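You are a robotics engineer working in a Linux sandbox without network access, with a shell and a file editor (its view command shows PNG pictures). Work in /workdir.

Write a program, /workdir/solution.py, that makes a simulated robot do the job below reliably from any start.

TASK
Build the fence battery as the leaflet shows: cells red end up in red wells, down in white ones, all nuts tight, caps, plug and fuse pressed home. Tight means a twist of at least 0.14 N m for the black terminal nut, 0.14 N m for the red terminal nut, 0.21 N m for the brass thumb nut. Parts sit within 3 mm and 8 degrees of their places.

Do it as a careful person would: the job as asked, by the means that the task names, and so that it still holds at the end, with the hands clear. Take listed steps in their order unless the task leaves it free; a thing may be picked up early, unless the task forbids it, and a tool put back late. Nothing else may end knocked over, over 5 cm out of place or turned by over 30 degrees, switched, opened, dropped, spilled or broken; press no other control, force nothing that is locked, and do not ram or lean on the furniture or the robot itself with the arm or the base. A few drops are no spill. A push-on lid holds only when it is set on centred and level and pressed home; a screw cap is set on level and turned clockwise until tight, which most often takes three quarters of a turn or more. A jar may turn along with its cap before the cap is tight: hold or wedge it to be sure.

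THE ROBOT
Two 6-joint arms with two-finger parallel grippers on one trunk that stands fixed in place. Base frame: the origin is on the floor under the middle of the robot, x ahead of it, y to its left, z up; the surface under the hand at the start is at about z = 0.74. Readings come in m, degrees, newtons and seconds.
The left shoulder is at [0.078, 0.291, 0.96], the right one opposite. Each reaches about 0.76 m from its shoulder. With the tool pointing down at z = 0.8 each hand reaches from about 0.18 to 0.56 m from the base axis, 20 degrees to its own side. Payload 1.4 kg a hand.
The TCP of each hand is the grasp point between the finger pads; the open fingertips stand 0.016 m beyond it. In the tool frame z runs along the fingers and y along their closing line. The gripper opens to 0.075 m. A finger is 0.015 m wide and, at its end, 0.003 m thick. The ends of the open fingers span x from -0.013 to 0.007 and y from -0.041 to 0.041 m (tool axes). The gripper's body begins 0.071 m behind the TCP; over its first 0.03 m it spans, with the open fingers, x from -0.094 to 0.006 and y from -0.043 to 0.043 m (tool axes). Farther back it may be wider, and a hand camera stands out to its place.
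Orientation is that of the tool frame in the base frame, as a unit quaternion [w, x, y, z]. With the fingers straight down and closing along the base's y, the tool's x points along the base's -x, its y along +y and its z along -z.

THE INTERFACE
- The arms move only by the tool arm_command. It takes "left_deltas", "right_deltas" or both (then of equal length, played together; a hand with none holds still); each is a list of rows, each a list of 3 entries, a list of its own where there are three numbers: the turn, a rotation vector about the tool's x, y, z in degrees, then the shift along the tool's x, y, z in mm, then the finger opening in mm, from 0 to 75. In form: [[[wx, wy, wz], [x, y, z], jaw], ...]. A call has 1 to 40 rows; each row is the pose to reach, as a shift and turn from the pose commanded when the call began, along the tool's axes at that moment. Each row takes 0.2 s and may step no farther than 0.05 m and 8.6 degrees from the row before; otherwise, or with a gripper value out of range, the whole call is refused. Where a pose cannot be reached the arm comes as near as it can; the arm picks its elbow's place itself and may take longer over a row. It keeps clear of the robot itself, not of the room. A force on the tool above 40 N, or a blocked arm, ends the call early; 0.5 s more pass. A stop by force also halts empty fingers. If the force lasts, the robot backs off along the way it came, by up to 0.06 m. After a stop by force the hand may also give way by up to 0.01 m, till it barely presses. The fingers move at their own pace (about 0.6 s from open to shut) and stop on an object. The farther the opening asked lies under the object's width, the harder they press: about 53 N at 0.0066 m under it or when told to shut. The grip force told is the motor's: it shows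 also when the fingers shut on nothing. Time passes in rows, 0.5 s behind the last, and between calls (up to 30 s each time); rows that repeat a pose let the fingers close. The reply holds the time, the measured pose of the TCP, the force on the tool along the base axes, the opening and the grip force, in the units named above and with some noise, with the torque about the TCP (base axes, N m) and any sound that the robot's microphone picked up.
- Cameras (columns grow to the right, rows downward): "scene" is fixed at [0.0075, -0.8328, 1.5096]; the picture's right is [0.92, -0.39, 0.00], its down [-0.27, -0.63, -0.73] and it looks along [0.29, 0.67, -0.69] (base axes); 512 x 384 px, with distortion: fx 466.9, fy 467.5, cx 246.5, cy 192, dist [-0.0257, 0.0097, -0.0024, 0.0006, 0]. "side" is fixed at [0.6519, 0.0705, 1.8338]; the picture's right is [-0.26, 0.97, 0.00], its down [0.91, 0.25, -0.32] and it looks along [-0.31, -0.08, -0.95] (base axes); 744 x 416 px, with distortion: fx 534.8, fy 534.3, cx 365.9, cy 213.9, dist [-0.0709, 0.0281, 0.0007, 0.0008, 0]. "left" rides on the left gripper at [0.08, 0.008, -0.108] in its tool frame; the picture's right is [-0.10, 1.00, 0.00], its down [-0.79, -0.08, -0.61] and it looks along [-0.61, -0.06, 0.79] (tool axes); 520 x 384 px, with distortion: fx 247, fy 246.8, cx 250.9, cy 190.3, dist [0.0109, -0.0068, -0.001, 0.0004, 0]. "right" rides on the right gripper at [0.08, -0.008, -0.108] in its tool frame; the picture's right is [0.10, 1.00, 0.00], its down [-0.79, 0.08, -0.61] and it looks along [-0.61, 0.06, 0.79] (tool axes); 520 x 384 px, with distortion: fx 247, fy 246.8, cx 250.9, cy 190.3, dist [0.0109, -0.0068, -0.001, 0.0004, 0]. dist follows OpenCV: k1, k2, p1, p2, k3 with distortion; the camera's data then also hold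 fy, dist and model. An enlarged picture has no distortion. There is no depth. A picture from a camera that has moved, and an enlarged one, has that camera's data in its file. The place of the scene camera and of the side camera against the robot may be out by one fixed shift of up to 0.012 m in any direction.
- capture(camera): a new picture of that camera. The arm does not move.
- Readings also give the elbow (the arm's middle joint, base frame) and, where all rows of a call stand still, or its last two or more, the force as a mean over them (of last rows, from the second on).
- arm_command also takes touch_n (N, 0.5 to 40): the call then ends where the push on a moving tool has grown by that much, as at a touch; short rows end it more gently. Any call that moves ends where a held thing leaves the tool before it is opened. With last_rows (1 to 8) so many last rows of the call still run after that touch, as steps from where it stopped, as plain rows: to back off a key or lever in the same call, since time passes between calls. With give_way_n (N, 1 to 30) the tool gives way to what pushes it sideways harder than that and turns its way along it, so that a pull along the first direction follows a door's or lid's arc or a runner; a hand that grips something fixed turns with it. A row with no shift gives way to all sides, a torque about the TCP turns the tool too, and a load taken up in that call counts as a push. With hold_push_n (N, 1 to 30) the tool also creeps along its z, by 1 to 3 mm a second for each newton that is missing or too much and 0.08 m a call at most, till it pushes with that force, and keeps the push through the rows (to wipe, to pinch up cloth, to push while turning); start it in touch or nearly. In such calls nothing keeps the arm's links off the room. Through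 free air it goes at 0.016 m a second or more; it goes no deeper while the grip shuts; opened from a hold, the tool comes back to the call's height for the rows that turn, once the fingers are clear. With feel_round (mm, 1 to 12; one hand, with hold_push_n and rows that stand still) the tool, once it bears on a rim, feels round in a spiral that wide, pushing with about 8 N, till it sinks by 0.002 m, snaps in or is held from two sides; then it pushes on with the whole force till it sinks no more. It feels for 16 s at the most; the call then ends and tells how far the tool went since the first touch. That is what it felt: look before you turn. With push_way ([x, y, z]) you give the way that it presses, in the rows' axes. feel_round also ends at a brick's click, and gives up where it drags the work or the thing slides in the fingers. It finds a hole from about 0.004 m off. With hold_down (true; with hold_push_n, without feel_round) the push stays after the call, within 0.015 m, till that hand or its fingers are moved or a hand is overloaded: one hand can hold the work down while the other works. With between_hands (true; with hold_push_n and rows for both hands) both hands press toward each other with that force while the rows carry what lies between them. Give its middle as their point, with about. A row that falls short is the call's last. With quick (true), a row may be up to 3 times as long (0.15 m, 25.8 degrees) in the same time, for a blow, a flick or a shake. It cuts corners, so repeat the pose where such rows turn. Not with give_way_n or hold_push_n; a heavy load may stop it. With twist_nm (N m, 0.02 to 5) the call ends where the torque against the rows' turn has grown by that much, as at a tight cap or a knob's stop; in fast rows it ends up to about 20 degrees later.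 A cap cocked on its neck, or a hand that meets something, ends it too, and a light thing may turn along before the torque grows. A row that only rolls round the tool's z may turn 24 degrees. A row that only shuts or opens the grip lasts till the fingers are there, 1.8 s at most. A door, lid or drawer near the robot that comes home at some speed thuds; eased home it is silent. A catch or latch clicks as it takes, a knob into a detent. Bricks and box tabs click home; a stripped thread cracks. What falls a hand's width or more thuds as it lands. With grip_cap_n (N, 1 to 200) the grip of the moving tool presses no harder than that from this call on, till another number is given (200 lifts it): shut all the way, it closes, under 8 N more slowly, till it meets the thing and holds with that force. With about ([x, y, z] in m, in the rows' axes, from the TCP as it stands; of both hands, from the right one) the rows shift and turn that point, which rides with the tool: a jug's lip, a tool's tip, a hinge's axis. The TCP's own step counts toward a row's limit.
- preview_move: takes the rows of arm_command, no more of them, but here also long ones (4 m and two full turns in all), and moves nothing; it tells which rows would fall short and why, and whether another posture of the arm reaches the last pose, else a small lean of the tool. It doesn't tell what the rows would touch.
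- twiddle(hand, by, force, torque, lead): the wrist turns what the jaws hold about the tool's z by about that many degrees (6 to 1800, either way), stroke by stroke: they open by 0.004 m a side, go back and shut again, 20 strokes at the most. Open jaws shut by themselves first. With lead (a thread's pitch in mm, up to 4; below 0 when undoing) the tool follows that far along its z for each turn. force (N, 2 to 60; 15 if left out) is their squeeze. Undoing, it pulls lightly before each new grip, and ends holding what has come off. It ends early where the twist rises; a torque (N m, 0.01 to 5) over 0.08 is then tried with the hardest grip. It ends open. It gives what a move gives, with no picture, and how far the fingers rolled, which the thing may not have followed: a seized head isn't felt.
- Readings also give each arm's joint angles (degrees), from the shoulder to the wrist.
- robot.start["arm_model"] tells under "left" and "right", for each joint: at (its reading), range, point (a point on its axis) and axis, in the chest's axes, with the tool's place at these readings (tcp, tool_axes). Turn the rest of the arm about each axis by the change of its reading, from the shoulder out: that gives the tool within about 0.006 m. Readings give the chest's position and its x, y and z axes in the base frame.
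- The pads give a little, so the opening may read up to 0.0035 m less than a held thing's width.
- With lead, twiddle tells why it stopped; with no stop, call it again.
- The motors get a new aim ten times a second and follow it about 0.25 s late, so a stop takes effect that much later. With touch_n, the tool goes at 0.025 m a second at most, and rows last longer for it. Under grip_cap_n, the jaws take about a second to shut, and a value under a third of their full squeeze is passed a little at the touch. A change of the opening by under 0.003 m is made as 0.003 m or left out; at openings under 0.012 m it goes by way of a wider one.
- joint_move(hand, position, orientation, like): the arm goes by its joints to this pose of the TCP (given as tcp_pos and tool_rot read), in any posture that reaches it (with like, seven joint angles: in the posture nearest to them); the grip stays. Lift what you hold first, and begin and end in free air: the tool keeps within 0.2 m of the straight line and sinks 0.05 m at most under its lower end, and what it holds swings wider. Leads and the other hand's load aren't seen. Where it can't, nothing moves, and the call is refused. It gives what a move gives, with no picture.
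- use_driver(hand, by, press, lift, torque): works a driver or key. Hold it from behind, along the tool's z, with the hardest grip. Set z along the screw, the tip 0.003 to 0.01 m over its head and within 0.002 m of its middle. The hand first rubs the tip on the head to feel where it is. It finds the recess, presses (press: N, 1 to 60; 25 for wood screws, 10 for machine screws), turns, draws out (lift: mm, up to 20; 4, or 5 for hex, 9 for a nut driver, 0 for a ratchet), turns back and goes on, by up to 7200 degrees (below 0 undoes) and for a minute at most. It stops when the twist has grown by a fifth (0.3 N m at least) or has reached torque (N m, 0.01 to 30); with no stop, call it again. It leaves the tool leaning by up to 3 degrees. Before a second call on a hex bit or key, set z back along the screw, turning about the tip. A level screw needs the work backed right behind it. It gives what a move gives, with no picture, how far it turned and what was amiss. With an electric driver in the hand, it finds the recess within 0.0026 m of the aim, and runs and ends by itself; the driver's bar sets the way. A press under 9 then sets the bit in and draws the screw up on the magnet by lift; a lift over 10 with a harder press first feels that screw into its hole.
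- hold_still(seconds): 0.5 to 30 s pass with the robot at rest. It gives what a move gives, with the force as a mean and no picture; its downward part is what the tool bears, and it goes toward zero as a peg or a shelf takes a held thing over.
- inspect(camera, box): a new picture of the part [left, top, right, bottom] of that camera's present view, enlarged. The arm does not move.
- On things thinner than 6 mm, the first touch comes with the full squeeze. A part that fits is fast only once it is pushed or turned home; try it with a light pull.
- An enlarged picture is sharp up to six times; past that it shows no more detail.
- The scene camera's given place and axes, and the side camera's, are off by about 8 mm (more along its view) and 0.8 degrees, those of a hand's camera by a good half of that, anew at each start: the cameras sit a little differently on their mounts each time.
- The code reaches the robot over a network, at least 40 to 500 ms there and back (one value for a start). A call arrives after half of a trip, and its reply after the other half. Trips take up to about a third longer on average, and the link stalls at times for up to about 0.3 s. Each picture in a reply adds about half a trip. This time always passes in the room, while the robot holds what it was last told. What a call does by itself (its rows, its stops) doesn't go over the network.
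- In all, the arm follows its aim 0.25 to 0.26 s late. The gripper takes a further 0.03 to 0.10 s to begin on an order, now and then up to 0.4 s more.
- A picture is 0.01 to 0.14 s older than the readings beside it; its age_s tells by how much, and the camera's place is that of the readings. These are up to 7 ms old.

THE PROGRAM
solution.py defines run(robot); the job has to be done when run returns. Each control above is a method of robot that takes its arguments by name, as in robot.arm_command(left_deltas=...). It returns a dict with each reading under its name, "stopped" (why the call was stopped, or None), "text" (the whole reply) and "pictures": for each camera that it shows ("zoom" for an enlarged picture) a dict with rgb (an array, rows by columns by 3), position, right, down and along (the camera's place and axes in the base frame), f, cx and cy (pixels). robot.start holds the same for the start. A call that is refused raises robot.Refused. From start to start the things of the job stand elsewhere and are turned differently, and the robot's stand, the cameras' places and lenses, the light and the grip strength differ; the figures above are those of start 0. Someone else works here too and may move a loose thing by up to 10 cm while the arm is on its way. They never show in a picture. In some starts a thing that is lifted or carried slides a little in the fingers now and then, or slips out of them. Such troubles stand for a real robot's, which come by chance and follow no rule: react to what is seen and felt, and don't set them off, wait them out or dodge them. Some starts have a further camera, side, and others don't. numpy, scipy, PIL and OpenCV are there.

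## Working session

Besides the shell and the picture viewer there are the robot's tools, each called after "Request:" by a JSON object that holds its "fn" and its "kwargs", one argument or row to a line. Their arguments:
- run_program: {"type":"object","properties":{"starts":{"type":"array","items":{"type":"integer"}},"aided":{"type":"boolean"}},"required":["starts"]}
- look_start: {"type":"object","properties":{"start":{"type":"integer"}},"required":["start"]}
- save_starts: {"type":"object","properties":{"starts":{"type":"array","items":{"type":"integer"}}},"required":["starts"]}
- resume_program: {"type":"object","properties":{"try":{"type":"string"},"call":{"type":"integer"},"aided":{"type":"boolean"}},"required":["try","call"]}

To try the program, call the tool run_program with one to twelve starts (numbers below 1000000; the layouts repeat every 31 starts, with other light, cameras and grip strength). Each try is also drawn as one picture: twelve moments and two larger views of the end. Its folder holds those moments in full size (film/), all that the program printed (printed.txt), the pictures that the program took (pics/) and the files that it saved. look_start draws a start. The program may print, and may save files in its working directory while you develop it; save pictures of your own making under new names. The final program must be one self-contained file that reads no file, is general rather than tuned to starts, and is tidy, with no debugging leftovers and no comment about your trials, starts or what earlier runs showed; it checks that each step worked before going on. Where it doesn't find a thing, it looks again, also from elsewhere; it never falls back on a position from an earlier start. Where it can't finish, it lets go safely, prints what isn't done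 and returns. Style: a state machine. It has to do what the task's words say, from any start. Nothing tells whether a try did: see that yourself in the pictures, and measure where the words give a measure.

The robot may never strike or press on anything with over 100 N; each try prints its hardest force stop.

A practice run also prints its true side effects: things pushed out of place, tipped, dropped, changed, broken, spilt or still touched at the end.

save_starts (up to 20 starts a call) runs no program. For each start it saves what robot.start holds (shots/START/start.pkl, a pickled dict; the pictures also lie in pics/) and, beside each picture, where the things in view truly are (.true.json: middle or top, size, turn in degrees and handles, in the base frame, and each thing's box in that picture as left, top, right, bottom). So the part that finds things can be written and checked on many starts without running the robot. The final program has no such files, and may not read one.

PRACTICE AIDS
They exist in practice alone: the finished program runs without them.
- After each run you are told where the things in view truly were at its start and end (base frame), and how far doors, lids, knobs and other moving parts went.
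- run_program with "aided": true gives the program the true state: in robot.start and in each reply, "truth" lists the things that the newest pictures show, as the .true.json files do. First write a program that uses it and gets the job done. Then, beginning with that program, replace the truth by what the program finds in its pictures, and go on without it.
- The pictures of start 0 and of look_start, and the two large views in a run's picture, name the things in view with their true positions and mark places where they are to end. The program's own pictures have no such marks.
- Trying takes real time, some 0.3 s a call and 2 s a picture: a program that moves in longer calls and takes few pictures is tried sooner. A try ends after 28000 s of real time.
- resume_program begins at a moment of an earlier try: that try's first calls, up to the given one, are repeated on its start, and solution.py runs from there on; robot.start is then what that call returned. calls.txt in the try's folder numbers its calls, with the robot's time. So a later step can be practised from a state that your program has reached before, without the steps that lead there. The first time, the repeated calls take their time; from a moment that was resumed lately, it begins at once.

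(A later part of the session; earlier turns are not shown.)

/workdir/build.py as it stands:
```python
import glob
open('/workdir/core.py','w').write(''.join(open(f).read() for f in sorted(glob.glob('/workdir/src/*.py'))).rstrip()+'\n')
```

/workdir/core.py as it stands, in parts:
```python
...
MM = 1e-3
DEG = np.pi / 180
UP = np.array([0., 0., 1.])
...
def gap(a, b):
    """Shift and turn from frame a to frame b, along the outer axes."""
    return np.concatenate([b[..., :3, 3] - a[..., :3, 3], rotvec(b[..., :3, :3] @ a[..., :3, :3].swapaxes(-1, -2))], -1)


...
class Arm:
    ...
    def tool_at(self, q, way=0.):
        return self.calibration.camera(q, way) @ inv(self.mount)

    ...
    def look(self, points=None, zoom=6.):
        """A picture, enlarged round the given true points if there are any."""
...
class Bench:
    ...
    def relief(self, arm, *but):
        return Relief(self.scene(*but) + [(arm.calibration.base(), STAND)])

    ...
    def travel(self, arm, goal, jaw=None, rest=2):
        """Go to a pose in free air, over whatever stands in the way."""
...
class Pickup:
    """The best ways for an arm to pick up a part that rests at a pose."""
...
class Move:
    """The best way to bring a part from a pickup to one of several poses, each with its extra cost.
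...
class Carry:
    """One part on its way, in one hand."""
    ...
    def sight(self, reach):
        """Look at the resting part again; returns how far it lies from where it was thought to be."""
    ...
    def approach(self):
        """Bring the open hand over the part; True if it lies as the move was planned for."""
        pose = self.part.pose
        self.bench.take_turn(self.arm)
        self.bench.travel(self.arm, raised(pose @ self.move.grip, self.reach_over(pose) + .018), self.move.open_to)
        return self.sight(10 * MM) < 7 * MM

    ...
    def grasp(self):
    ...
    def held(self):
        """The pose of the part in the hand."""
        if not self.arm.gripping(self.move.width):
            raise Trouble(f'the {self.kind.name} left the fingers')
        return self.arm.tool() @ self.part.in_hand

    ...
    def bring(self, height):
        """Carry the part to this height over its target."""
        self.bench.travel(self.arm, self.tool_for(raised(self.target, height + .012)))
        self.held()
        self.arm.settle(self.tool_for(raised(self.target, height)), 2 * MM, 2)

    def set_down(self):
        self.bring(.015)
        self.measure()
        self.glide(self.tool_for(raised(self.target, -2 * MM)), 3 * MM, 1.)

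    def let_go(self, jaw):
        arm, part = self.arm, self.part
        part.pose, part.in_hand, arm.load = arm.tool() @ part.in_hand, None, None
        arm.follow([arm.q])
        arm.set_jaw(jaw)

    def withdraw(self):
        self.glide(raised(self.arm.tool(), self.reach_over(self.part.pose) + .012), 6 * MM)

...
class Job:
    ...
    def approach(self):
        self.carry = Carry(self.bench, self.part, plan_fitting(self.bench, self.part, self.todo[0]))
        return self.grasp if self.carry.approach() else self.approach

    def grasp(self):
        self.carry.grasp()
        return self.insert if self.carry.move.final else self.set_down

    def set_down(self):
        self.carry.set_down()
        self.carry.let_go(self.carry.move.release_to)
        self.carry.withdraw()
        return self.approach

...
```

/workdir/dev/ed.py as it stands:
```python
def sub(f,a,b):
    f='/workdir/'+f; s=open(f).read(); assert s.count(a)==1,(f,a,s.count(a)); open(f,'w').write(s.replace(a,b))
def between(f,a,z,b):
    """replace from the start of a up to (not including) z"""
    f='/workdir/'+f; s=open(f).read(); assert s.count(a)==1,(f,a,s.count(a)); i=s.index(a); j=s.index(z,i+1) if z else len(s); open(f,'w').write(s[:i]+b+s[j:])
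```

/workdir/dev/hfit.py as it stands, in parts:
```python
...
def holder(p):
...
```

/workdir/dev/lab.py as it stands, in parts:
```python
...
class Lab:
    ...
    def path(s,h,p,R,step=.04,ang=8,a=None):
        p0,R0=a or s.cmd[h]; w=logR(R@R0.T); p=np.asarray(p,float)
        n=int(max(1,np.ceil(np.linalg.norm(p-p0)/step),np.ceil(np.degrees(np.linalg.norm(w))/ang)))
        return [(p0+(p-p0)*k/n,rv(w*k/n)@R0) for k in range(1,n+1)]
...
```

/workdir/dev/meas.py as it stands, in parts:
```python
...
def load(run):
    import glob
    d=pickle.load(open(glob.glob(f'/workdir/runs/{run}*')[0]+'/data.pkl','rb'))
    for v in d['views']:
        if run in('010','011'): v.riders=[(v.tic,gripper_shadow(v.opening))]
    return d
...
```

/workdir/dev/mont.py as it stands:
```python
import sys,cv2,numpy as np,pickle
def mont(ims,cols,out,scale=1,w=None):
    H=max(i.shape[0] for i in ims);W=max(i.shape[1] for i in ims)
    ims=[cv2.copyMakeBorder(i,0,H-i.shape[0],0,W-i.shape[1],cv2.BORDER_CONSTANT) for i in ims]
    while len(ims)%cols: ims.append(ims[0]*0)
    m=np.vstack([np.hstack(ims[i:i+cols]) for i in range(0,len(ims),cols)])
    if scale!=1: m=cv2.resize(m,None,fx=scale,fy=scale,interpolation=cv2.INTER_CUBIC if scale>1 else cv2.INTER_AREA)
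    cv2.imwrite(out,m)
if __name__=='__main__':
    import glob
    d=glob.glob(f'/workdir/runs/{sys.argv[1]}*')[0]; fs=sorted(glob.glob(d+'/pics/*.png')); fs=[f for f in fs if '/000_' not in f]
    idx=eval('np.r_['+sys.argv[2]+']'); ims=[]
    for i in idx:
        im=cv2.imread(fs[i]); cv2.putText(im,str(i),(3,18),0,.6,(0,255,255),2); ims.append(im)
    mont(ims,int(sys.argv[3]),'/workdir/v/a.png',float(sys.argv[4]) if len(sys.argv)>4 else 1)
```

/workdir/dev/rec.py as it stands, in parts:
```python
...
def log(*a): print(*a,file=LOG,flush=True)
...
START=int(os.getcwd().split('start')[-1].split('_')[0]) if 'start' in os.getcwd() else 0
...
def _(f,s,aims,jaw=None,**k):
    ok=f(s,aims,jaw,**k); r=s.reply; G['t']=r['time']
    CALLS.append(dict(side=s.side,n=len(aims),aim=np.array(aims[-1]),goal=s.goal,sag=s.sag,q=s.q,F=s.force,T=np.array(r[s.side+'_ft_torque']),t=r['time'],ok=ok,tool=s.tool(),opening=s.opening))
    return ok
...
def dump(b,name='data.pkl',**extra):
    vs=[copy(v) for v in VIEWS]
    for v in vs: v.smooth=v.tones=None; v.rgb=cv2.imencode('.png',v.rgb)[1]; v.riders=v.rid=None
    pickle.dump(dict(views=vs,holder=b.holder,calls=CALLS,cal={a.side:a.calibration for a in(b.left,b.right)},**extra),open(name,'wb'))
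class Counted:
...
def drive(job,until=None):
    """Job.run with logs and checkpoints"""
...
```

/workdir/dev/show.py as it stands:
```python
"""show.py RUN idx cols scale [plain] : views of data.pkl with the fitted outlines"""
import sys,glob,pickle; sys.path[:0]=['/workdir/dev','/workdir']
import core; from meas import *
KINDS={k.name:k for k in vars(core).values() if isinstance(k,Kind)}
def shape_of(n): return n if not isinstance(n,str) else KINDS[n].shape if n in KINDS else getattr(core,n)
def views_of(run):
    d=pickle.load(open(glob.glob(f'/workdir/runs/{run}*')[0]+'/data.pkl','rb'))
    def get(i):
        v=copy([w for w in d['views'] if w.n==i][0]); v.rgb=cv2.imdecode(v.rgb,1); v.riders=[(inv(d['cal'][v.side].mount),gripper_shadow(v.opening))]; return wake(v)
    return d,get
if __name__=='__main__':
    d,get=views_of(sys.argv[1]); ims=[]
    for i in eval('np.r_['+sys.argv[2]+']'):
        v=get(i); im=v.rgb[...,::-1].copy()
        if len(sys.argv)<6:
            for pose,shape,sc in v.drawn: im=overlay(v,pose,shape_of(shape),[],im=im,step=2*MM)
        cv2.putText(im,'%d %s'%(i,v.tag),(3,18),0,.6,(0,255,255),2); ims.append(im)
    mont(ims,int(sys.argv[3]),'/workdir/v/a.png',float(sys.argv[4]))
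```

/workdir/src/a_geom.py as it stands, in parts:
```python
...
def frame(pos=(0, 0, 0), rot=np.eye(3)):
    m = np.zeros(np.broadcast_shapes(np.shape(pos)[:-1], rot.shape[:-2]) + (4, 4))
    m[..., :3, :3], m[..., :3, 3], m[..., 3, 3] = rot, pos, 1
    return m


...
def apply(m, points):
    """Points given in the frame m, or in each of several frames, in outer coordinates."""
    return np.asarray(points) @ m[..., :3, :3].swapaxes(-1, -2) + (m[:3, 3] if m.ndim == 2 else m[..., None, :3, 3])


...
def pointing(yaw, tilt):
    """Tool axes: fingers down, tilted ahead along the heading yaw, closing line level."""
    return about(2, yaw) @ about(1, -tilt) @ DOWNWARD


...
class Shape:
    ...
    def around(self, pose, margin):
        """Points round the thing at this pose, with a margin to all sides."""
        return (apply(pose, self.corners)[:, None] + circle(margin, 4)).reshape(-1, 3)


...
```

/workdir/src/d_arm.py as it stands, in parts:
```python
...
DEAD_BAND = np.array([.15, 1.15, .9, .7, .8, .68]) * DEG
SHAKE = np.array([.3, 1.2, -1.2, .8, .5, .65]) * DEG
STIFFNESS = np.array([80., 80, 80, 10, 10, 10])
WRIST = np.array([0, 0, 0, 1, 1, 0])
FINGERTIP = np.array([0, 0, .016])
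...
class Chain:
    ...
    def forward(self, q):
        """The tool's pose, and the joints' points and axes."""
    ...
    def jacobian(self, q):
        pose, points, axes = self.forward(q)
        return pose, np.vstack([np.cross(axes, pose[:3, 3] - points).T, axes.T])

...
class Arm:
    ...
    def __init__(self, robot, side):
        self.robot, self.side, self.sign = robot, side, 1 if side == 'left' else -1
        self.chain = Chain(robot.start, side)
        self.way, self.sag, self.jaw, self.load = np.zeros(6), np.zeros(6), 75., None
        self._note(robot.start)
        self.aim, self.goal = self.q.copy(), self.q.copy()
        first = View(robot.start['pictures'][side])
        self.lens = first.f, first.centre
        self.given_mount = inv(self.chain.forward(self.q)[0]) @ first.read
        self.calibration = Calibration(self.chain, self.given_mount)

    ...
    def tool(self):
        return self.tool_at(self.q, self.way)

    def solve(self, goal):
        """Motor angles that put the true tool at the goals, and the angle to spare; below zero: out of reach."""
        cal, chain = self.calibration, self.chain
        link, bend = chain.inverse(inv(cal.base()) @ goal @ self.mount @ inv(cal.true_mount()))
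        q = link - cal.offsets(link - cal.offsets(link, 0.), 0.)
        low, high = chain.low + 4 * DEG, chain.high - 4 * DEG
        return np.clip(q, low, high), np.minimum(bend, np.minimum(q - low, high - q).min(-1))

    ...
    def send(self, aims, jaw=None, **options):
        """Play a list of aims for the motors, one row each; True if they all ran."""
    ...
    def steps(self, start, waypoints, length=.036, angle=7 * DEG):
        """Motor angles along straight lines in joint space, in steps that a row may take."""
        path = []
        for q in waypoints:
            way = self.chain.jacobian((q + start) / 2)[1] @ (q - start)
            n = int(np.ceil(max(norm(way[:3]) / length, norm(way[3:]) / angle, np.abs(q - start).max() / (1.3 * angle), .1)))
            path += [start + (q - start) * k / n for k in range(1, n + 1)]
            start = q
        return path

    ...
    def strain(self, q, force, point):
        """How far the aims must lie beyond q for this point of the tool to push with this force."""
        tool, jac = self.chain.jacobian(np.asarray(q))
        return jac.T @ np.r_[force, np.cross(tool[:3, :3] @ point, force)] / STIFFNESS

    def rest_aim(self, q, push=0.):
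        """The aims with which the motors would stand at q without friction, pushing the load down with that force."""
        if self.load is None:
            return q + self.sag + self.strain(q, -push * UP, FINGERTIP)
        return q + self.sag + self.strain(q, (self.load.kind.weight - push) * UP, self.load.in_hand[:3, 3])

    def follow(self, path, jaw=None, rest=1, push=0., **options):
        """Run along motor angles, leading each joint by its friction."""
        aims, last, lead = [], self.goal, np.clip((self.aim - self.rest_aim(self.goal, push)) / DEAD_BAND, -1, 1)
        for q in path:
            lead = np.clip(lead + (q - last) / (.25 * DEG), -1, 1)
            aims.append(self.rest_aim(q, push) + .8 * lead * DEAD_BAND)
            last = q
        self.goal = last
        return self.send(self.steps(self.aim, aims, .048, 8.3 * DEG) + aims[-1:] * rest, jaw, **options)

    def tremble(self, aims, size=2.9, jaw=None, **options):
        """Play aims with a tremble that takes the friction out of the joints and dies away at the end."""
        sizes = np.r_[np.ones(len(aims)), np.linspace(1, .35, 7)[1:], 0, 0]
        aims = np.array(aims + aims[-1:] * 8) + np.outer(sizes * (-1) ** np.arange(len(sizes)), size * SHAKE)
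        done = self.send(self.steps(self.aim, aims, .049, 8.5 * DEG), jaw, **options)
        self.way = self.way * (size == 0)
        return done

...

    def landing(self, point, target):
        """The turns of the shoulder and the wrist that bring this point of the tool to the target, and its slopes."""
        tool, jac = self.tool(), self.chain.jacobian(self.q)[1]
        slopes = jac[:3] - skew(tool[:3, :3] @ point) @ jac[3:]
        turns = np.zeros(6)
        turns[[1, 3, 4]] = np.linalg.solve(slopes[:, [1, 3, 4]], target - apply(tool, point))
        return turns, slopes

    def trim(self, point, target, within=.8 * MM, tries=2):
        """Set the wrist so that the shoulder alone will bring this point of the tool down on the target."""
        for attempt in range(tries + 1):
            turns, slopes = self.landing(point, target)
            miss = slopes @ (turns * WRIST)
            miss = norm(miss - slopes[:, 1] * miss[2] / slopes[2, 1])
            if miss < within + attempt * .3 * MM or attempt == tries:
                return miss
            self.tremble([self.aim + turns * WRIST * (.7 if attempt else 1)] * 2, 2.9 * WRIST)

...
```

Request:
{"fn": "run_program", "kwargs": {
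  "starts": [3,5,8]
}}

```text
start 3: the program crashed; ended at 1 s after 2 calls; force stops 0; side effects: none; picture: runs/024_start3/film.png
truly, at the start (base frame, m): cell holder middle [0.499, -0.034, 0.806], turned -91.0 degrees; lithium cell middle [0.646, 0.172, 0.784], turned -91.0 degrees; lithium cell middle [0.581, 0.173, 0.784], turned 89.0 degrees; lithium cell middle [0.647, 0.234, 0.784], turned -91.0 degrees; lithium cell middle [0.582, 0.235, 0.784], turned 89.0 degrees; lithium cell middle [0.649, 0.295, 0.784], turned -91.0 degrees; lithium cell middle [0.584, 0.297, 0.784], turned 89.0 degrees; lithium cell middle [0.65, 0.357, 0.784], turned -91.0 degrees; lithium cell middle [0.585, 0.359, 0.784], turned 89.0 degrees; copper link plate middle [0.543, -0.27, 0.757], turned -90.0 degrees; copper link plate middle [0.543, -0.39, 0.757], turned -90.0 degrees; clear terminal guard middle [0.638, -0.33, 0.769], turned -90.0 degrees; black terminal nut middle [0.469, 0.37, 0.759], turned -123.0 degrees; red terminal nut middle [0.499, 0.299, 0.759], turned -91.0 degrees; brass thumb nut middle [0.463, -0.234, 0.756], turned -90.0 degrees; white stud cap middle [0.464, -0.393, 0.758], turned 75.0 degrees
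truly, at the end (base frame, m): cell holder middle [0.499, -0.034, 0.806], turned -91.0 degrees; lithium cell middle [0.646, 0.172, 0.784], turned -91.0 degrees; lithium cell middle [0.581, 0.173, 0.784], turned 89.0 degrees; lithium cell middle [0.647, 0.234, 0.784], turned -91.0 degrees; lithium cell middle [0.582, 0.235, 0.784], turned 89.0 degrees; lithium cell middle [0.649, 0.295, 0.784], turned -91.0 degrees; lithium cell middle [0.584, 0.297, 0.784], turned 89.0 degrees; lithium cell middle [0.65, 0.357, 0.784], turned -91.0 degrees; lithium cell middle [0.585, 0.359, 0.784], turned 89.0 degrees; copper link plate middle [0.543, -0.27, 0.757], turned -90.0 degrees; copper link plate middle [0.543, -0.39, 0.757], turned -90.0 degrees; clear terminal guard middle [0.638, -0.33, 0.769], turned -90.0 degrees; black terminal nut middle [0.469, 0.37, 0.759], turned -123.0 degrees; red terminal nut middle [0.499, 0.299, 0.759], turned -91.0 degrees; brass thumb nut middle [0.463, -0.234, 0.756], turned -90.0 degrees; white stud cap middle [0.464, -0.393, 0.758], turned 75.0 degrees
Traceback (most recent call last):
  File "solution.py", line 12, in run
    goal=frame([.06+r*.95,.3-r*.3,.95],pointing(-17*DEG,tilt*DEG)); q=arm.solve(goal)[0]; arm.follow([q])
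                                                                                          ~~~~~~~~~~^^^^^
  File "/workdir/core.py", line 817, in follow
    return self.send(self.steps(self.aim, aims, .048, 8.3 * DEG) + aims[-1:] * rest, jaw, **options)
           ~~~~~~~~~^^^^^^^^^^^^^^^^^^^^^^^^^^^^^^^^^^^^^^^^^^^^^^^^^^^^^^^^^^^^^^^^^^^^^^^^^^^^^^^^
  File "/workdir/dev/rec.py", line 11, in <lambda>
    f=getattr(cls,name); setattr(cls,name,lambda s,*a,**k:g(f,s,*a,**k))
                                                          ~^^^^^^^^^^^^
  File "/workdir/dev/rec.py", line 20, in _
    ok=f(s,aims,jaw,**k); r=s.reply; G['t']=r['time']
  File "/workdir/core.py", line 773, in send
    self._note(self.robot.arm_command(**{self.side + '_deltas': rows}, **options))
               ~~~~~~~~~~~~~~~~~~~~~~^^^^^^^^^^^^^^^^^^^^^^^^^^^^^^^^^^^^^^^^^^^^
  File "/workdir/dev/rec.py", line 75, in g
    s.n+=1; r=f(**kw)
              ~^^^^^^
Refused: row 7 steps farther than a row can; nothing moved

start 5: the program crashed; ended at 1 s after 2 calls; force stops 0; side effects: none; picture: runs/024_start5/film.png
truly, at the start (base frame, m): cell holder middle [0.32, -0.181, 0.806], turned -81.0 degrees; lithium cell middle [0.493, 0.024, 0.784], turned -90.0 degrees; lithium cell middle [0.428, 0.024, 0.784], turned 90.0 degrees; lithium cell middle [0.493, 0.086, 0.784], turned -90.0 degrees; lithium cell middle [0.428, 0.086, 0.784], turned 90.0 degrees; lithium cell middle [0.493, 0.148, 0.784], turned -90.0 degrees; lithium cell middle [0.428, 0.148, 0.784], turned 90.0 degrees; lithium cell middle [0.493, 0.21, 0.784], turned -90.0 degrees; lithium cell middle [0.428, 0.21, 0.784], turned 90.0 degrees; copper link plate middle [0.393, -0.42, 0.757], turned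 -90.0 degrees; copper link plate middle [0.393, -0.54, 0.757], turned -90.0 degrees; clear terminal guard middle [0.488, -0.48, 0.769], turned -90.0 degrees; black terminal nut middle [0.343, 0.21, 0.759], turned -90.0 degrees; red terminal nut middle [0.343, 0.148, 0.759], turned -90.0 degrees; brass thumb nut middle [0.284, -0.39, 0.756], turned 13.0 degrees; white stud cap middle [0.275, -0.568, 0.758], turned -116.0 degrees
truly, at the end (base frame, m): cell holder middle [0.32, -0.181, 0.806], turned -81.0 degrees; lithium cell middle [0.493, 0.024, 0.784], turned -90.0 degrees; lithium cell middle [0.428, 0.024, 0.784], turned 90.0 degrees; lithium cell middle [0.493, 0.086, 0.784], turned -90.0 degrees; lithium cell middle [0.428, 0.086, 0.784], turned 90.0 degrees; lithium cell middle [0.493, 0.148, 0.784], turned -90.0 degrees; lithium cell middle [0.428, 0.148, 0.784], turned 90.0 degrees; lithium cell middle [0.493, 0.21, 0.784], turned -90.0 degrees; lithium cell middle [0.428, 0.21, 0.784], turned 90.0 degrees; copper link plate middle [0.393, -0.42, 0.757], turned -90.0 degrees; copper link plate middle [0.393, -0.54, 0.757], turned -90.0 degrees; clear terminal guard middle [0.488, -0.48, 0.769], turned -90.0 degrees; black terminal nut middle [0.343, 0.21, 0.759], turned -90.0 degrees; red terminal nut middle [0.343, 0.148, 0.759], turned -90.0 degrees; brass thumb nut middle [0.284, -0.39, 0.756], turned 13.0 degrees; white stud cap middle [0.275, -0.568, 0.758], turned -116.0 degrees
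Traceback (most recent call last):
  File "solution.py", line 12, in run
    goal=frame([.06+r*.95,.3-r*.3,.95],pointing(-17*DEG,tilt*DEG)); q=arm.solve(goal)[0]; arm.follow([q])
                                                                                          ~~~~~~~~~~^^^^^
  File "/workdir/core.py", line 817, in follow
    return self.send(self.steps(self.aim, aims, .048, 8.3 * DEG) + aims[-1:] * rest, jaw, **options)
           ~~~~~~~~~^^^^^^^^^^^^^^^^^^^^^^^^^^^^^^^^^^^^^^^^^^^^^^^^^^^^^^^^^^^^^^^^^^^^^^^^^^^^^^^^
  File "/workdir/dev/rec.py", line 11, in <lambda>
    f=getattr(cls,name); setattr(cls,name,lambda s,*a,**k:g(f,s,*a,**k))
                                                          ~^^^^^^^^^^^^
  File "/workdir/dev/rec.py", line 20, in _
    ok=f(s,aims,jaw,**k); r=s.reply; G['t']=r['time']
  File "/workdir/core.py", line 773, in send
    self._note(self.robot.arm_command(**{self.side + '_deltas': rows}, **options))
               ~~~~~~~~~~~~~~~~~~~~~~^^^^^^^^^^^^^^^^^^^^^^^^^^^^^^^^^^^^^^^^^^^^
  File "/workdir/dev/rec.py", line 75, in g
    s.n+=1; r=f(**kw)
              ~^^^^^^
Refused: row 5 steps farther than a row can; nothing moved

start 8: the program ran to its end; ended at 348 s after 109 calls; force stops 0; side effects: none; picture: runs/024_start8/film.png
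truly, at the start (base frame, m): cell holder middle [0.442, -0.086, 0.806], turned -94.0 degrees; lithium cell middle [0.604, 0.123, 0.784], turned -91.0 degrees; lithium cell middle [0.54, 0.124, 0.784], turned 89.0 degrees; lithium cell middle [0.605, 0.185, 0.784], turned -91.0 degrees; lithium cell middle [0.54, 0.186, 0.784], turned 89.0 degrees; lithium cell middle [0.606, 0.247, 0.784], turned -91.0 degrees; lithium cell middle [0.541, 0.248, 0.784], turned 89.0 degrees; lithium cell middle [0.607, 0.309, 0.784], turned -91.0 degrees; lithium cell middle [0.542, 0.31, 0.784], turned 89.0 degrees; copper link plate middle [0.502, -0.334, 0.757], turned -90.0 degrees; copper link plate middle [0.502, -0.499, 0.757], turned 179.0 degrees; clear terminal guard middle [0.596, -0.394, 0.769], turned -90.0 degrees; black terminal nut middle [0.376, 0.331, 0.759], turned -131.0 degrees; red terminal nut middle [0.456, 0.249, 0.759], turned -91.0 degrees; brass thumb nut middle [0.4, -0.282, 0.756], turned -21.0 degrees; white stud cap middle [0.401, -0.524, 0.758], turned -164.0 degrees
truly, at the end (base frame, m): cell holder middle [0.442, -0.086, 0.806], turned -94.0 degrees; lithium cell middle [0.604, 0.123, 0.784], turned -91.0 degrees; lithium cell middle [0.54, 0.124, 0.784], turned 89.0 degrees; lithium cell middle [0.605, 0.185, 0.784], turned -91.0 degrees; lithium cell middle [0.54, 0.186, 0.784], turned 89.0 degrees; lithium cell middle [0.606, 0.247, 0.784], turned -91.0 degrees; lithium cell middle [0.541, 0.248, 0.784], turned 89.0 degrees; lithium cell middle [0.607, 0.309, 0.784], turned -91.0 degrees; lithium cell middle [0.542, 0.31, 0.784], turned 89.0 degrees; copper link plate middle [0.502, -0.334, 0.757], turned -90.0 degrees; copper link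 plate middle [0.502, -0.499, 0.757], turned 179.0 degrees; clear terminal guard middle [0.596, -0.394, 0.769], turned -90.0 degrees; black terminal nut middle [0.376, 0.331, 0.759], turned -131.0 degrees; red terminal nut middle [0.456, 0.249, 0.759], turned -91.0 degrees; brass thumb nut middle [0.4, -0.282, 0.756], turned -21.0 degrees; white stud cap middle [0.401, -0.524, 0.758], turned -164.0 degrees
```

```bash
cd /workdir && tail -n 15 runs/024_start*/log.txt
```

```text
==> runs/024_start3/log.txt <==

==> runs/024_start5/log.txt <==

==> runs/024_start8/log.txt <==
0.3 A mean [ 0.11  0.18  0.24 -0.12  0.05  0.08] sd [0.21 0.11 0.15 0.11 0.15 0.16 0.66 1.16 0.44]
0.3 B mean [-0.03  0.13  0.24 -0.08  0.02  0.  ] sd [0.13 0.08 0.06 0.09 0.19 0.16 0.46 1.02 0.33]
0.3 C mean [ 0.29  0.07  0.28 -0.08  0.07  0.12] sd [0.03 0.07 0.18 0.1  0.11 0.09 0.53 0.26 0.77]
0.3 D mean [ 0.03  0.2   0.38 -0.02  0.04  0.01] sd [0.08 0.19 0.21 0.13 0.07 0.06 0.5  0.51 0.64]
0.3 E mean [ 0.12 -0.11  0.26  0.13  0.18  0.02] sd [0.16 0.1  0.23 0.12 0.14 0.19 0.71 0.83 1.07]
0.45 A mean [ 0.2   0.53  0.37 -0.01  0.04  0.13] sd [0.09 0.34 0.28 0.18 0.11 0.15 0.67 0.8  2.03]
0.45 B mean [ 0.09  0.4   0.22 -0.02  0.04  0.09] sd [0.17 0.25 0.26 0.15 0.14 0.15 0.62 1.15 1.67]
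0.45 C mean [ 0.05  0.18  0.51 -0.23 -0.02  0.06] sd [0.14 0.19 0.15 0.13 0.13 0.11 0.51 1.24 1.56]
0.45 D mean [ 0.    0.23  0.3   0.02 -0.02 -0.01] sd [0.04 0.21 0.25 0.2  0.08 0.1  0.56 0.29 1.79]
0.45 E mean [ 0.09  0.34  0.33  0.16  0.16 -0.01] sd [0.15 0.16 0.56 0.19 0.12 0.1  1.58 1.41 2.45]
0.58 A mean [0.04 0.54 0.16 0.19 0.02 0.04] sd [0.16 0.42 0.28 0.23 0.18 0.11 0.7  1.4  3.8 ]
0.58 B mean [ 0.12  0.45  0.61 -0.14  0.08  0.07] sd [0.19 0.19 0.15 0.16 0.15 0.1  1.31 1.6  1.83]
0.58 C mean [-0.02  0.21  0.7  -0.21  0.1   0.09] sd [0.13 0.16 0.33 0.14 0.14 0.11 0.87 1.48 1.26]
0.58 D mean [ 0.04  0.4   0.42 -0.02  0.04 -0.04] sd [0.05 0.42 0.22 0.15 0.14 0.1  1.12 0.51 4.77]
0.58 E mean [0.14 0.4  0.16 0.22 0.06 0.06] sd [0.15 0.47 0.73 0.3  0.14 0.1  1.89 1.43 2.7 ]
```

```bash
cd /workdir && python3 - <<'EOF'
import sys; sys.path[:0]=['/workdir/dev']
from ed import *
f='src/d_arm.py'
sub(f,"SHAKE = np.array([.3, 1.2, -1.2, .8, .5, .65]) * DEG\n","SHAKE_NEAR, SHAKE_FAR = np.array([[.6, 3.5, -4., 2.3, .9, 1.15], [.6, 4.3, -5.3, 2.9, .9, 1.15]]) * DEG\nSHAKE_ROWS = np.array([2, 1, 1, 1, 2, 2])\n")
sub(f,"        self.way, self.sag, self.jaw, self.load = np.zeros(6), np.zeros(6), 75., None\n","        self.way, self.jaw, self.load = np.zeros(6), 75., None\n        self.droop, self.droop_weight = np.array([0, .6, 1.4, 0, 0, 0]) * DEG, np.array([np.inf, .5, .2, np.inf, np.inf, np.inf])\n")
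between(f,"            way = self.chain.jacobian((q + start) / 2)[1] @ (q - start)","            path += [start",'''            poses = self.chain.forward(np.linspace(start, q, 9))[0]
            way = 8 * gap(poses[:-1], poses[1:])
            n = int(np.ceil(max(norm(way[:, :3], axis=1).max() / length, norm(way[:, 3:], axis=1).max() / angle,
                                np.abs(q - start).max() / (1.3 * angle), .1)))
''')
between(f,"        if self.load is None:\n            return q + self.sag","    def follow",'''        aim = q + self.droop * self.chain.jacobian(q)[1][2]
        if self.load is None:
            return aim + self.strain(q, -push * UP, FINGERTIP)
        return aim + self.strain(q, (self.load.kind.weight - push) * UP, self.load.in_hand[:3, 3])

''')
between(f,"    def tremble(self","    def landing",'''    def tremble(self, aims, size=1., jaw=None, **options):
        """Play aims with a tremble that takes the friction out of the joints and dies away at the end."""
        far = np.clip((abs(self.chain.jacobian(self.q)[1][2, 1]) - .3) / .25, 0, 1)
        rows = np.arange(-len(aims), 8)[:, None] // SHAKE_ROWS
        sizes = np.minimum(1, 1 - .7 * (rows + 1) * SHAKE_ROWS / 8) * (-1.) ** rows * size
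        aims = np.array(aims + aims[-1:] * 10) + np.vstack([sizes, np.zeros((2, 6))]) * (SHAKE_NEAR + far * (SHAKE_FAR - SHAKE_NEAR))
        done = self.send(self.steps(self.aim, aims, .1, 16 * DEG), jaw, quick=True, **options)
        self.way = self.way * (size == 0)
        return done

    def shake(self, path, jaw=None, push=0., **options):
        """Run along motor angles, trembling; the downward push may be one number for each step."""
        self.goal = path[-1]
        return self.tremble([self.rest_aim(q, f) for q, f in zip(path, push * np.ones(len(path)))], jaw=jaw, **options)

    def settle(self, goal, within=1.2 * MM, tries=3, point=(0, 0, 0)):
        """Bring the tool in free air to a nearby pose, exactly; returns by how much the point misses its place."""
        q = self.solve(goal)[0]
        lever = self.chain.jacobian(q)[1][2]
        for _ in range(tries):
            self.shake(self.steps(self.goal, [q], .008, 2 * DEG))
            self.droop_weight = .9 * self.droop_weight + lever ** 2
            self.droop = self.droop + np.clip(q - self.q, -.7 * DEG, .7 * DEG) * lever / self.droop_weight
            miss = norm((apply(self.tool(), point) - apply(goal, point)) * [1, 1, .6])
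            if miss < within:
                break
        return miss

''')
sub(f,"2.9 * WRIST","WRIST")
sub('dev/rec.py',"sag=s.sag,","sag=s.droop,")
EOF
python3 build.py; cat dev/m1.py | head -30; cat > /tmp/a.py <<'EOF'
import sys; sys.path[:0]=['/workdir/dev']
import glob,cv2
from mont import mont
for r in ('010','011'):
    for d in glob.glob(f'/workdir/runs/{r}*'): print(d,len(glob.glob(d+'/pics/*.png')))
EOF
python3 /tmp/a.py; python3 -c "
import json
for t in json.load(open('/workdir/shots/3/pics/000_side.true.json')): print(t)" 2>&1 | cut -c1-200 | tail -9
```

```text
from meas import *
d=load('010'); T=lambda t:[v for v in d['views'] if getattr(v,'tag','')==t]; H=d['holder']; ims=[]
SP=[.003,.003,.002,.003,.003,1e-4]
def go(tag,pose,make,p0,free,others,spread=SP,sel=None,first=True,**k):
    vs=T(tag); vs=vs if sel is None else [vs[i] for i in sel]
    if first: pose=start(vs,pose,make(**p0),others)
    print(tag,end=' '); p,pose,vs=measure(vs,pose,make,p0,free.split(),others,spread,**k)
    ims.extend(overlay(v,pose,make(**p),others,1.5*MM) for v in vs[:2]); return pose
at=lambda tag,z:level([*T(tag)[0].target[:2],z])
go('nut',at('nut',.749),lambda r,h,rh:[Prism(r,0,h,'brass',hole=rh,edges='tsbh')],dict(r=14,h=13.6,rh=4.3),'r h rh',[TRAY])
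go('rednut',at('rednut',.749),lambda r,h,r2,h2:[Prism(r,0,h,'red',edges='tsb'),Prism(r,h,h2,'red',top=r2,edges='ts')],dict(r=13.5,h=15,r2=12,h2=20),'r h r2 h2',[TRAY])
rail=(H,[HOLDER[2]])
go('rail0',H@frame(np.r_[TERMINALS['red'],0]*MM),lambda r,z,r2,z2,r3,z3,r4,z4:[Prism(r,47,z,'red',edges='t'),Prism(r2,z,z2,'brass',edges='t'),Prism(r3,z2,z3,'steel',edges='s'),Prism(r3,z3,z4,'steel',top=r4,edges='t')],dict(r=15.5,z=50,r2=8.5,z2=53,r3=3,z3=65,r4=1.8,z4=66.5),'r z r2 z2 r3 r4 z4',[rail],[.001,.001,.0002,.002,.002,1e-4],first=False)
go('rail1',H@frame(np.r_[SOCKET,0]*MM),lambda r,z,rh:[Prism(r,47,z,'steel',hole=rh,edges='th')],dict(r=12,z=61,rh=8),'r z rh',[rail],[.001,.001,.0002,.002,.002,1e-4],first=False)
go('rail2',H@frame(np.r_[FUSE_SLOT,0]*MM),lambda a,b,z,z0:[Prism((a,b),z0,z,'black',edges='tsb')],dict(a=5.4,b=15,z=62,z0=47),'a b z z0',[rail],[.001,.001,.0002,.002,.002,.01],first=False)
go('well',H@frame([.002,-.076,0]),lambda r,z,rh:[Prism(r,12,z,'white',hole=rh,edges='tsh')],dict(r=21,z=33,rh=17),'r z rh',[(H,HOLDER[:2])],[.001,.001,.0002,.002,.002,1e-4],first=False)
go('post',H@frame([.026,-.052,0]),lambda a,z,r,z2,r3,z3:[Prism((a,a),12,z,'black',edges='s'),Prism(r,z+3,z2,'steel',edges='s'),Prism(r,z2,z3,'steel',top=r3,edges='t')],dict(a=5.7,z=88,r=3.9,z2=128,r3=2.7,z3=130),'a r r3 z3',[(H,HOLDER[:2]+HOLDER[5:13]),TABLE],[.001,.001,.0002,.002,.002,.01],first=False)
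p=go('fuse',at('fuse',.749)@level([0,0,0],.07),lambda a,b,z0,z1:[Prism((a,b),z0,z1,'orange',edges='tsb')],dict(a=3.6,b=13,z0=13,z1=32),'a b z0 z1',[(np.eye(4),[Prism((3000,3000),700,749,'table',edges='')])],[.003,.003,.0002,.003,.003,.1],reaches=(20,14,10,8,5,4,3),ps=3)
p=go('plug',at('plug',.749),lambda r,z0,z1,r2,r3,z2:[Prism(r,z0,z1,'black',edges='tsb'),Prism(r2,z1,z2,'green',top=r3,edges='ts')],dict(r=11,z0=13,z1=25,r2=10,r3=6.5,z2=34),'r z0 z1 r2 r3 z2',[TRAY],[.003,.003,.0002,.003,.003,1e-4],sel=[1,3,0],reaches=(20,14,10,8,5,4,3),ps=3)
t=[t for t in d['truth'] if t['name']=='copper link plate'][0]; print(t)
def plate(a,t,r,h,s): return [Hull([(x,y,z) for z in(0,t) for x in(-a,a) for y in(-a+5,a-5)]+[(y,x,z) for z in(0,t) for x in(-a,a) for y in(-a+5,a-5)],'copper',[((k*a,-26,t),(k*a,26,t)) for k in(1,-1)]+[((-26,k*a,t),(26,k*a,t)) for k in(1,-1)]),Prism(r,t,h,'black',hole=(s,s),edges='tsbh')]
go('plate',level([*T('plate')[0].target[:2],.749],t['yaw']*DEG+yaw_of(d['W'])),plate,dict(a=37,t=2,r=12,h=16,s=6.2),'a t r h s',[TRAY],[.003,.003,.001,.01,.01,.1])
mont(ims,5,'/workdir/v/a.png',.75)
/workdir/runs/010_start9 79
/workdir/runs/011_start9 43
time_s
things
```

```bash
cd /workdir && cat > solution.py <<'EOF'
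import sys; sys.path[:0]=['/workdir/dev']
from x import *
def run(robot):
    job=Job(Counted(robot)); drive(job,lambda j:j.state.__name__=='choose'); b=job.bench
    try:
        for kind in {3:(THUMB_NUT,CAP,PLATE,GUARD),8:(BLACK_NUT,PLUG,FUSE,CELL_UP,CELL_DOWN)}[START]:
            arm=b.right if START==3 else b.left; core.TILTS=np.array([40,45])*DEG; log('#####',kind.name)
            part=[p for p in b.parts if p.kind is kind][0]
            m=Move(Pickup(arm,b.relief(arm,part),kind,part.pose),part.pose[None],.02); m.final=False
            if m.cost==np.inf: log('no'); continue
            c=Carry(b,part,m); c.approach(); c.target=part.pose; c.grasp(); here=arm.tool_at(arm.goal)
            spot=b.holder@frame([.03,arm.sign*.17,.26])
            for dy in (0,.05):
                b.travel(arm,frame(spot[:3,3]+[0,arm.sign*dy,0],pointing(0,-15*DEG))) ; v=arm.look(kind.shape.around(c.held(),.004)); v.tag='profile'; v.drawn.append((v.tool@part.in_hand,kind.name,0)); log('PROFILE',v.n)
            c.bring(.03); c.set_down(); c.let_go(m.release_to); c.withdraw(); c.sight(.006)
    finally: dump(b)
EOF
```

```text
(no output)
```

Request:
{"fn": "run_program", "kwargs": {
  "starts": [3,8]
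}}

```text
start 3: the program crashed; ended at 279 s after 140 calls; force stops 0; side effects: none; picture: runs/025_start3/film.png
truly, at the start (base frame, m): cell holder middle [0.499, -0.034, 0.806], turned -91.0 degrees; lithium cell middle [0.646, 0.172, 0.784], turned -91.0 degrees; lithium cell middle [0.581, 0.173, 0.784], turned 89.0 degrees; lithium cell middle [0.647, 0.234, 0.784], turned -91.0 degrees; lithium cell middle [0.582, 0.235, 0.784], turned 89.0 degrees; lithium cell middle [0.649, 0.295, 0.784], turned -91.0 degrees; lithium cell middle [0.584, 0.297, 0.784], turned 89.0 degrees; lithium cell middle [0.65, 0.357, 0.784], turned -91.0 degrees; lithium cell middle [0.585, 0.359, 0.784], turned 89.0 degrees; copper link plate middle [0.543, -0.27, 0.757], turned -90.0 degrees; copper link plate middle [0.543, -0.39, 0.757], turned -90.0 degrees; clear terminal guard middle [0.638, -0.33, 0.769], turned -90.0 degrees; black terminal nut middle [0.469, 0.37, 0.759], turned -123.0 degrees; red terminal nut middle [0.499, 0.299, 0.759], turned -91.0 degrees; brass thumb nut middle [0.463, -0.234, 0.756], turned -90.0 degrees; white stud cap middle [0.464, -0.393, 0.758], turned 75.0 degrees
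truly, at the end (base frame, m): cell holder middle [0.499, -0.034, 0.806], turned -91.0 degrees; lithium cell middle [0.646, 0.172, 0.784], turned -91.0 degrees; lithium cell middle [0.581, 0.173, 0.784], turned 89.0 degrees; lithium cell middle [0.647, 0.234, 0.784], turned -91.0 degrees; lithium cell middle [0.582, 0.235, 0.784], turned 89.0 degrees; lithium cell middle [0.649, 0.295, 0.784], turned -91.0 degrees; lithium cell middle [0.584, 0.297, 0.784], turned 89.0 degrees; lithium cell middle [0.65, 0.357, 0.784], turned -91.0 degrees; lithium cell middle [0.585, 0.359, 0.784], turned 89.0 degrees; copper link plate middle [0.543, -0.27, 0.757], turned -90.0 degrees; copper link plate middle [0.543, -0.39, 0.757], turned -90.0 degrees; clear terminal guard middle [0.638, -0.33, 0.769], turned -90.0 degrees; black terminal nut middle [0.469, 0.37, 0.759], turned -123.0 degrees; red terminal nut middle [0.499, 0.299, 0.759], turned -91.0 degrees; brass thumb nut middle [0.463, -0.234, 0.756], turned -90.0 degrees; white stud cap middle [0.464, -0.393, 0.758], turned 75.0 degrees
Traceback (most recent call last):
  File "solution.py", line 11, in run
    c=Carry(b,part,m); c.approach(); c.target=part.pose; c.grasp(); here=arm.tool_at(arm.goal)
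                                                         ~~~~~~~^^
  File "/workdir/core.py", line 1459, in grasp
    self.sight(5 * MM)
    ~~~~~~~~~~^^^^^^^^
  File "/workdir/core.py", line 1441, in sight
    raise Trouble(f'the {self.kind.name} is not where it was seen')
core.Trouble: the white cap is not where it was seen

start 8: the program crashed; ended at 376 s after 223 calls; force stops 0; side effects: none; picture: runs/025_start8/film.png
truly, at the start (base frame, m): cell holder middle [0.442, -0.086, 0.806], turned -94.0 degrees; lithium cell middle [0.604, 0.123, 0.784], turned -91.0 degrees; lithium cell middle [0.54, 0.124, 0.784], turned 89.0 degrees; lithium cell middle [0.605, 0.185, 0.784], turned -91.0 degrees; lithium cell middle [0.54, 0.186, 0.784], turned 89.0 degrees; lithium cell middle [0.606, 0.247, 0.784], turned -91.0 degrees; lithium cell middle [0.541, 0.248, 0.784], turned 89.0 degrees; lithium cell middle [0.607, 0.309, 0.784], turned -91.0 degrees; lithium cell middle [0.542, 0.31, 0.784], turned 89.0 degrees; copper link plate middle [0.502, -0.334, 0.757], turned -90.0 degrees; copper link plate middle [0.502, -0.499, 0.757], turned 179.0 degrees; clear terminal guard middle [0.596, -0.394, 0.769], turned -90.0 degrees; black terminal nut middle [0.376, 0.331, 0.759], turned -131.0 degrees; red terminal nut middle [0.456, 0.249, 0.759], turned -91.0 degrees; brass thumb nut middle [0.4, -0.282, 0.756], turned -21.0 degrees; white stud cap middle [0.401, -0.524, 0.758], turned -164.0 degrees
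truly, at the end (base frame, m): cell holder middle [0.442, -0.086, 0.806], turned -94.0 degrees; lithium cell middle [0.605, 0.122, 0.784], turned -91.0 degrees; lithium cell middle [0.504, 0.128, 0.773], turned 72.0 degrees; lithium cell middle [0.605, 0.185, 0.784], turned -91.0 degrees; lithium cell middle [0.54, 0.186, 0.784], turned 89.0 degrees; lithium cell middle [0.606, 0.247, 0.784], turned -91.0 degrees; lithium cell middle [0.541, 0.248, 0.784], turned 89.0 degrees; lithium cell middle [0.607, 0.309, 0.784], turned -91.0 degrees; lithium cell middle [0.542, 0.31, 0.784], turned 89.0 degrees; copper link plate middle [0.502, -0.334, 0.757], turned -90.0 degrees; copper link plate middle [0.502, -0.499, 0.757], turned 179.0 degrees; clear terminal guard middle [0.596, -0.394, 0.769], turned -90.0 degrees; black terminal nut middle [0.376, 0.332, 0.759], turned -133.0 degrees; red terminal nut middle [0.456, 0.249, 0.759], turned -91.0 degrees; brass thumb nut middle [0.4, -0.282, 0.756], turned -21.0 degrees; white stud cap middle [0.401, -0.524, 0.758], turned -164.0 degrees
Traceback (most recent call last):
  File "solution.py", line 15, in run
    c.bring(.03); c.set_down(); c.let_go(m.release_to); c.withdraw(); c.sight(.006)
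                                                                      ~~~~~~~^^^^^^
  File "/workdir/core.py", line 1441, in sight
    raise Trouble(f'the {self.kind.name} is not where it was seen')
core.Trouble: the cell, red end down is not where it was seen
```

```bash
cd /workdir && grep -v -e learn -e '^  part' runs/025_start*/log.txt -h
```

```text
== prepare cell, red end up call 0 t 0 cpu 0
  fingers left 0.66 [ 6.6  0.7 -4.2 -0.2 -0.1 -0.1]
  fingers right 0.72 [ 0.2 -6.3 -7.5  0.1  0.1  0. ]
== survey cell, red end up call 22 t 35 cpu 2
  locate cpu 32.1
  locate cpu 11.5
== choose cell, red end up call 110 t 198 cpu 51
##### brass thumb nut
  plan brass thumb nut right via cost 0.8 tilt 38 open 48 rel 42 head -0>-0 sweep 0 hold 12.9
  sight 51 0.41 (fit 0.44) [ 1.4 -0.7 -2.6  0.2 -1.  -0. ]
  glide [ 0.8  0.5 -0.3  0.1 -0.1 -0. ] F [ 0.4 -0.7 -0.4]
  sight 52 0.44 (fit 0.44) [-0.5  1.6  0.7 -0.3 -0.1  0. ]
  shut 26.9 60N [-0.  -0.   0.   0.1 -0.   0. ]
  glide [-0.9  0.5  1.2 -0.1  0.2  0.1] F [ 0.  -1.  -1.4]
  inhand 53 0.44 n118 [-0.5  0.3  0.7  0.2 -0.7 -0.2] y 0.3 open 26.9
PROFILE 54
PROFILE 55
  inhand 56 0.33 n118 [-1.9  0.9  3.4 -0.4 -0.   0.3] y 1.2 open 26.9
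  glide [ 1.7  0.3  0.6  0.1 -0.3  0.4] F [-0.2 -0.1 -0.2]
  glide [ 0.9  0.4 -0.3 -0.  -0.2  0.1] F [-0.8  0.1 -0.5]
  sight 57 0.36 (fit 0.36) [-4.1  0.3  1.8 -0.5  0.8  0. ]
##### white cap
  plan white cap right via cost 0.6 tilt 40 open 38 rel 32 head -10>-10 sweep 0 hold 11.9
  sight 58 0.37 (fit 0.46) [ 2.2  0.6 -2.3 -0.   0.   0. ]
  glide [ 0.3 -0.3 -0.4 -0.2 -0.  -0.1] F [-0.2 -0.5 -0.5]
  sight 59 0.18 (fit 0.33) [ 2.2 -0.8 -1.1 -0.  -0.   0. ]
== prepare cell, red end up call 0 t 0 cpu 0
  fingers left 0.71 [ 3.2 -0.2  2.7 -0.3  0.2  0.1]
  fingers right 0.68 [ 4.4  3.7 -4.1 -0.2  0.1 -0.1]
== survey cell, red end up call 22 t 30 cpu 2
  locate cpu 23.8
  locate cpu 9.4
== choose cell, red end up call 110 t 156 cpu 41
##### black terminal nut
  plan black terminal nut left via cost 0.6 tilt 40 open 47 rel 41 head 30>30 sweep 0 hold 9.9
  sight 51 0.48 (fit 0.51) [ 0.9  2.1  0.3 -0.  -0.  -0. ]
  glide [ 0.7 -0.2 -0.1 -0.  -0.2  0.1] F [-0.2 -1.  -2.1]
  sight 52 0.45 (fit 0.47) [-0.4  0.2  1.1  0.  -0.   0. ]
  shut 25.4 58N [ 0.1  0.4  0.  -0.   0.   0.1]
  glide [ 2.  -0.2  0.9 -0.1 -0.4 -0. ] F [ 0.2 -0.1 -1.4]
  inhand 53 0.35 n62 [ 0.6 -0.4  0.  -0.2  4.5  0.2] y -0.4 open 25.4
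PROFILE 54
PROFILE 55
  inhand 56 0.26 n64 [0. 0. 0. 0. 0. 0.] y -0.4 open 25.4
  glide [ 0.5  1.   2.9  0.6 -0.4 -0. ] F [-1.7  0.2  3.2]
  glide [ 2.5  0.   1.6 -0.1 -0.5 -0. ] F [ 0.4  0.  -0.3]
  sight 57 0.41 (fit 0.43) [-0.8 -0.7 -0.9  0.  -0.   0. ]
##### plug
  plan plug left via cost 0.6 tilt 41 open 43 rel 37 head -30>-30 sweep 0 hold 21.9
  sight 58 0.39 (fit 0.42) [-1.5  0.6  2.2 -1.1 -0.5 -0. ]
  glide [ 1.  -0.6  0.9 -0.1 -0.1  0.3] F [-0.5  0.5 -0.6]
  sight 59 0.45 (fit 0.47) [-0.9  0.4 -0.  -0.7  0.5 -0. ]
  shut 22.4 58N [-0.1 -0.2  0.   0.  -0.  -0. ]
  glide [ 1.5 -1.   1.4 -0.2 -0.4 -0. ] F [ 0.2  0.1 -0.8]
  inhand 60 0.35 n110 [-0.1  0.   1.5  0.1  4.1 -0.1] y 0.0 open 22.4
PROFILE 61
PROFILE 62
  inhand 63 0.27 n111 [0. 0. 0. 0. 0. 0.] y 0.0 open 22.4
  glide [-2.2  1.9  1.2  0.4  0.4  0. ] F [-1.8  1.   2.8]
  glide [ 2.  -2.   1.9 -0.3 -0.4 -0.1] F [ 0.8 -0.1  0. ]
  sight 64 0.41 (fit 0.42) [-0.1  1.   0.7 -0.5 -0.5 -0. ]
##### fuse
  plan fuse left via cost 0.6 tilt 40 open 48 rel 42 head 1>1 sweep 0 hold 23.4
  sight 65 0.34 (fit 0.55) [-3.8  2.2  4.2  0.1 -0.5 -0.7]
  glide [-0.2  0.4 -0.3 -0.3  0.  -0. ] F [ 0.6 -0.1 -0.4]
  sight 66 0.31 (fit 0.62) [-0.7  0.8 -0.   0.1 -0.6  0.2]
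  shut 27.7 58N [-0.  -0.2  0.   0.1 -0.  -0. ]
  glide [ 2.1 -0.8  1.3 -0.3 -0.5 -0. ] F [ 0.   0.  -0.4]
  inhand 67 0.77 n81 [-0.1  0.2 -0.2 -0.1  0.   0.1] y 0.2 open 27.7
PROFILE 68
PROFILE 69
  inhand 70 0.65 n81 [ 0.5  0.1 -0.7 -0.3  0.7 -0. ] y 0.3 open 27.7
  glide [-0.9 -0.5  1.9  0.2  0.2 -0. ] F [-1.7  0.2  3. ]
  glide [ 0.2 -0.5  0.3 -0.1 -0.3 -0. ] F [ 0.1 -1.  -1.5]
  sight 71 0.27 (fit 0.48) [ 0.9  0.9  0.5 -0.2  0.1  0.6]
##### cell, red end up
  plan cell, red end up left via cost 0.6 tilt 40 open 52 rel 46 head 0>0 sweep 0 hold 56.4
  sight 72 0.56 (fit 0.59) [ 2.7  1.1  0.5 -0.2 -0.1 -0. ]
  glide [-0.7  1.   0.7 -0.1 -0.1  0.2] F [-1.7  0.  -0.9]
  sight 73 0.27 (fit 0.55) [ 0.8  1.2  0.1 -0.1 -0.2 -0. ]
  shut 31.0 58N [-0.3 -0.9  0.1  0.   0.1 -0.1]
  glide [ 1.1 -0.6 -1.7 -0.1 -0.1  0.2] F [ 2.8 -0.7 -2.1]
  inhand 74 0.58 n173 [-0.7 -0.2 -0.5  0.2 -2.9 -0.1] y -0.2 open 31.0
PROFILE 75
PROFILE 76
  inhand 77 0.65 n159 [ 1.  -0.  -0.3 -0.1  2.7  0.1] y -0.2 open 31.0
  glide [-0.3  0.1  2.5 -0.3 -0.2 -0.1] F [-1.1  1.3 -0.6]
  glide [-0.7 -0.  -2.8 -0.   0.2  0.1] F [-1.9  0.  -1.4]
  sight 78 0.44 (fit 0.57) [ 0.7  0.2 -0.4 -0.   0.1  0. ]
##### cell, red end down
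  plan cell, red end down left via cost 0.7 tilt 39 open 52 rel 46 head 10>10 sweep 0 hold 56.4
  sight 79 0.65 (fit 0.68) [-8.4 -3.   4.1  2.   0.1 -0. ]
  glide [ 1.6 -0.4  3.1 -0.2 -0.4  0.1] F [-1.2  0.1  0. ]
  sight 80 0.68 (fit 0.70) [-0.2  0.2  0.2 -0.2 -0.   0. ]
  shut 30.7 58N [ 0.2  0.4  0.  -0.  -0.   0.1]
  glide [ 0.2 -0.5 -2.4 -0.   0.1 -0.1] F [ 1.2 -1.  -2.2]
  inhand 81 0.76 n209 [-0.4  0.3 -0.2 -0.3 -0.9  0.3] y 0.3 open 30.7
PROFILE 82
PROFILE 83
  inhand 84 0.72 n207 [-0.1 -0.   0.4  0.  -0.1  0. ] y 0.3 open 30.7
  glide [ 2.8 -0.7 13.4 -0.  -1.2 -0.2] F [-1.8 -0.3  3.9]
  glide [-0.3  0.1 -2.9 -0.  -0.   0.1] F [-1.1  0.2  0. ]
  sight 85 0.01 (fit 0.02) [-1.8  3.5 -3.4 -0.  -0.  -0. ]
```

```bash
cd /workdir && cat > /tmp/a.py <<'EOF'
import sys; sys.path[:0]=['/workdir/dev']
from show import *
ims=[]
for run,idx in(('025_start3',(54,59,52)),('025_start8',(54,61,68,75,82,66))):
    d,get=views_of(run)
    for i in idx: ims.append(get(i).rgb[...,::-1].copy())
mont(ims,3,'/workdir/v/a.png',1)
EOF
python3 /tmp/a.py
```

```text
(no output)
```

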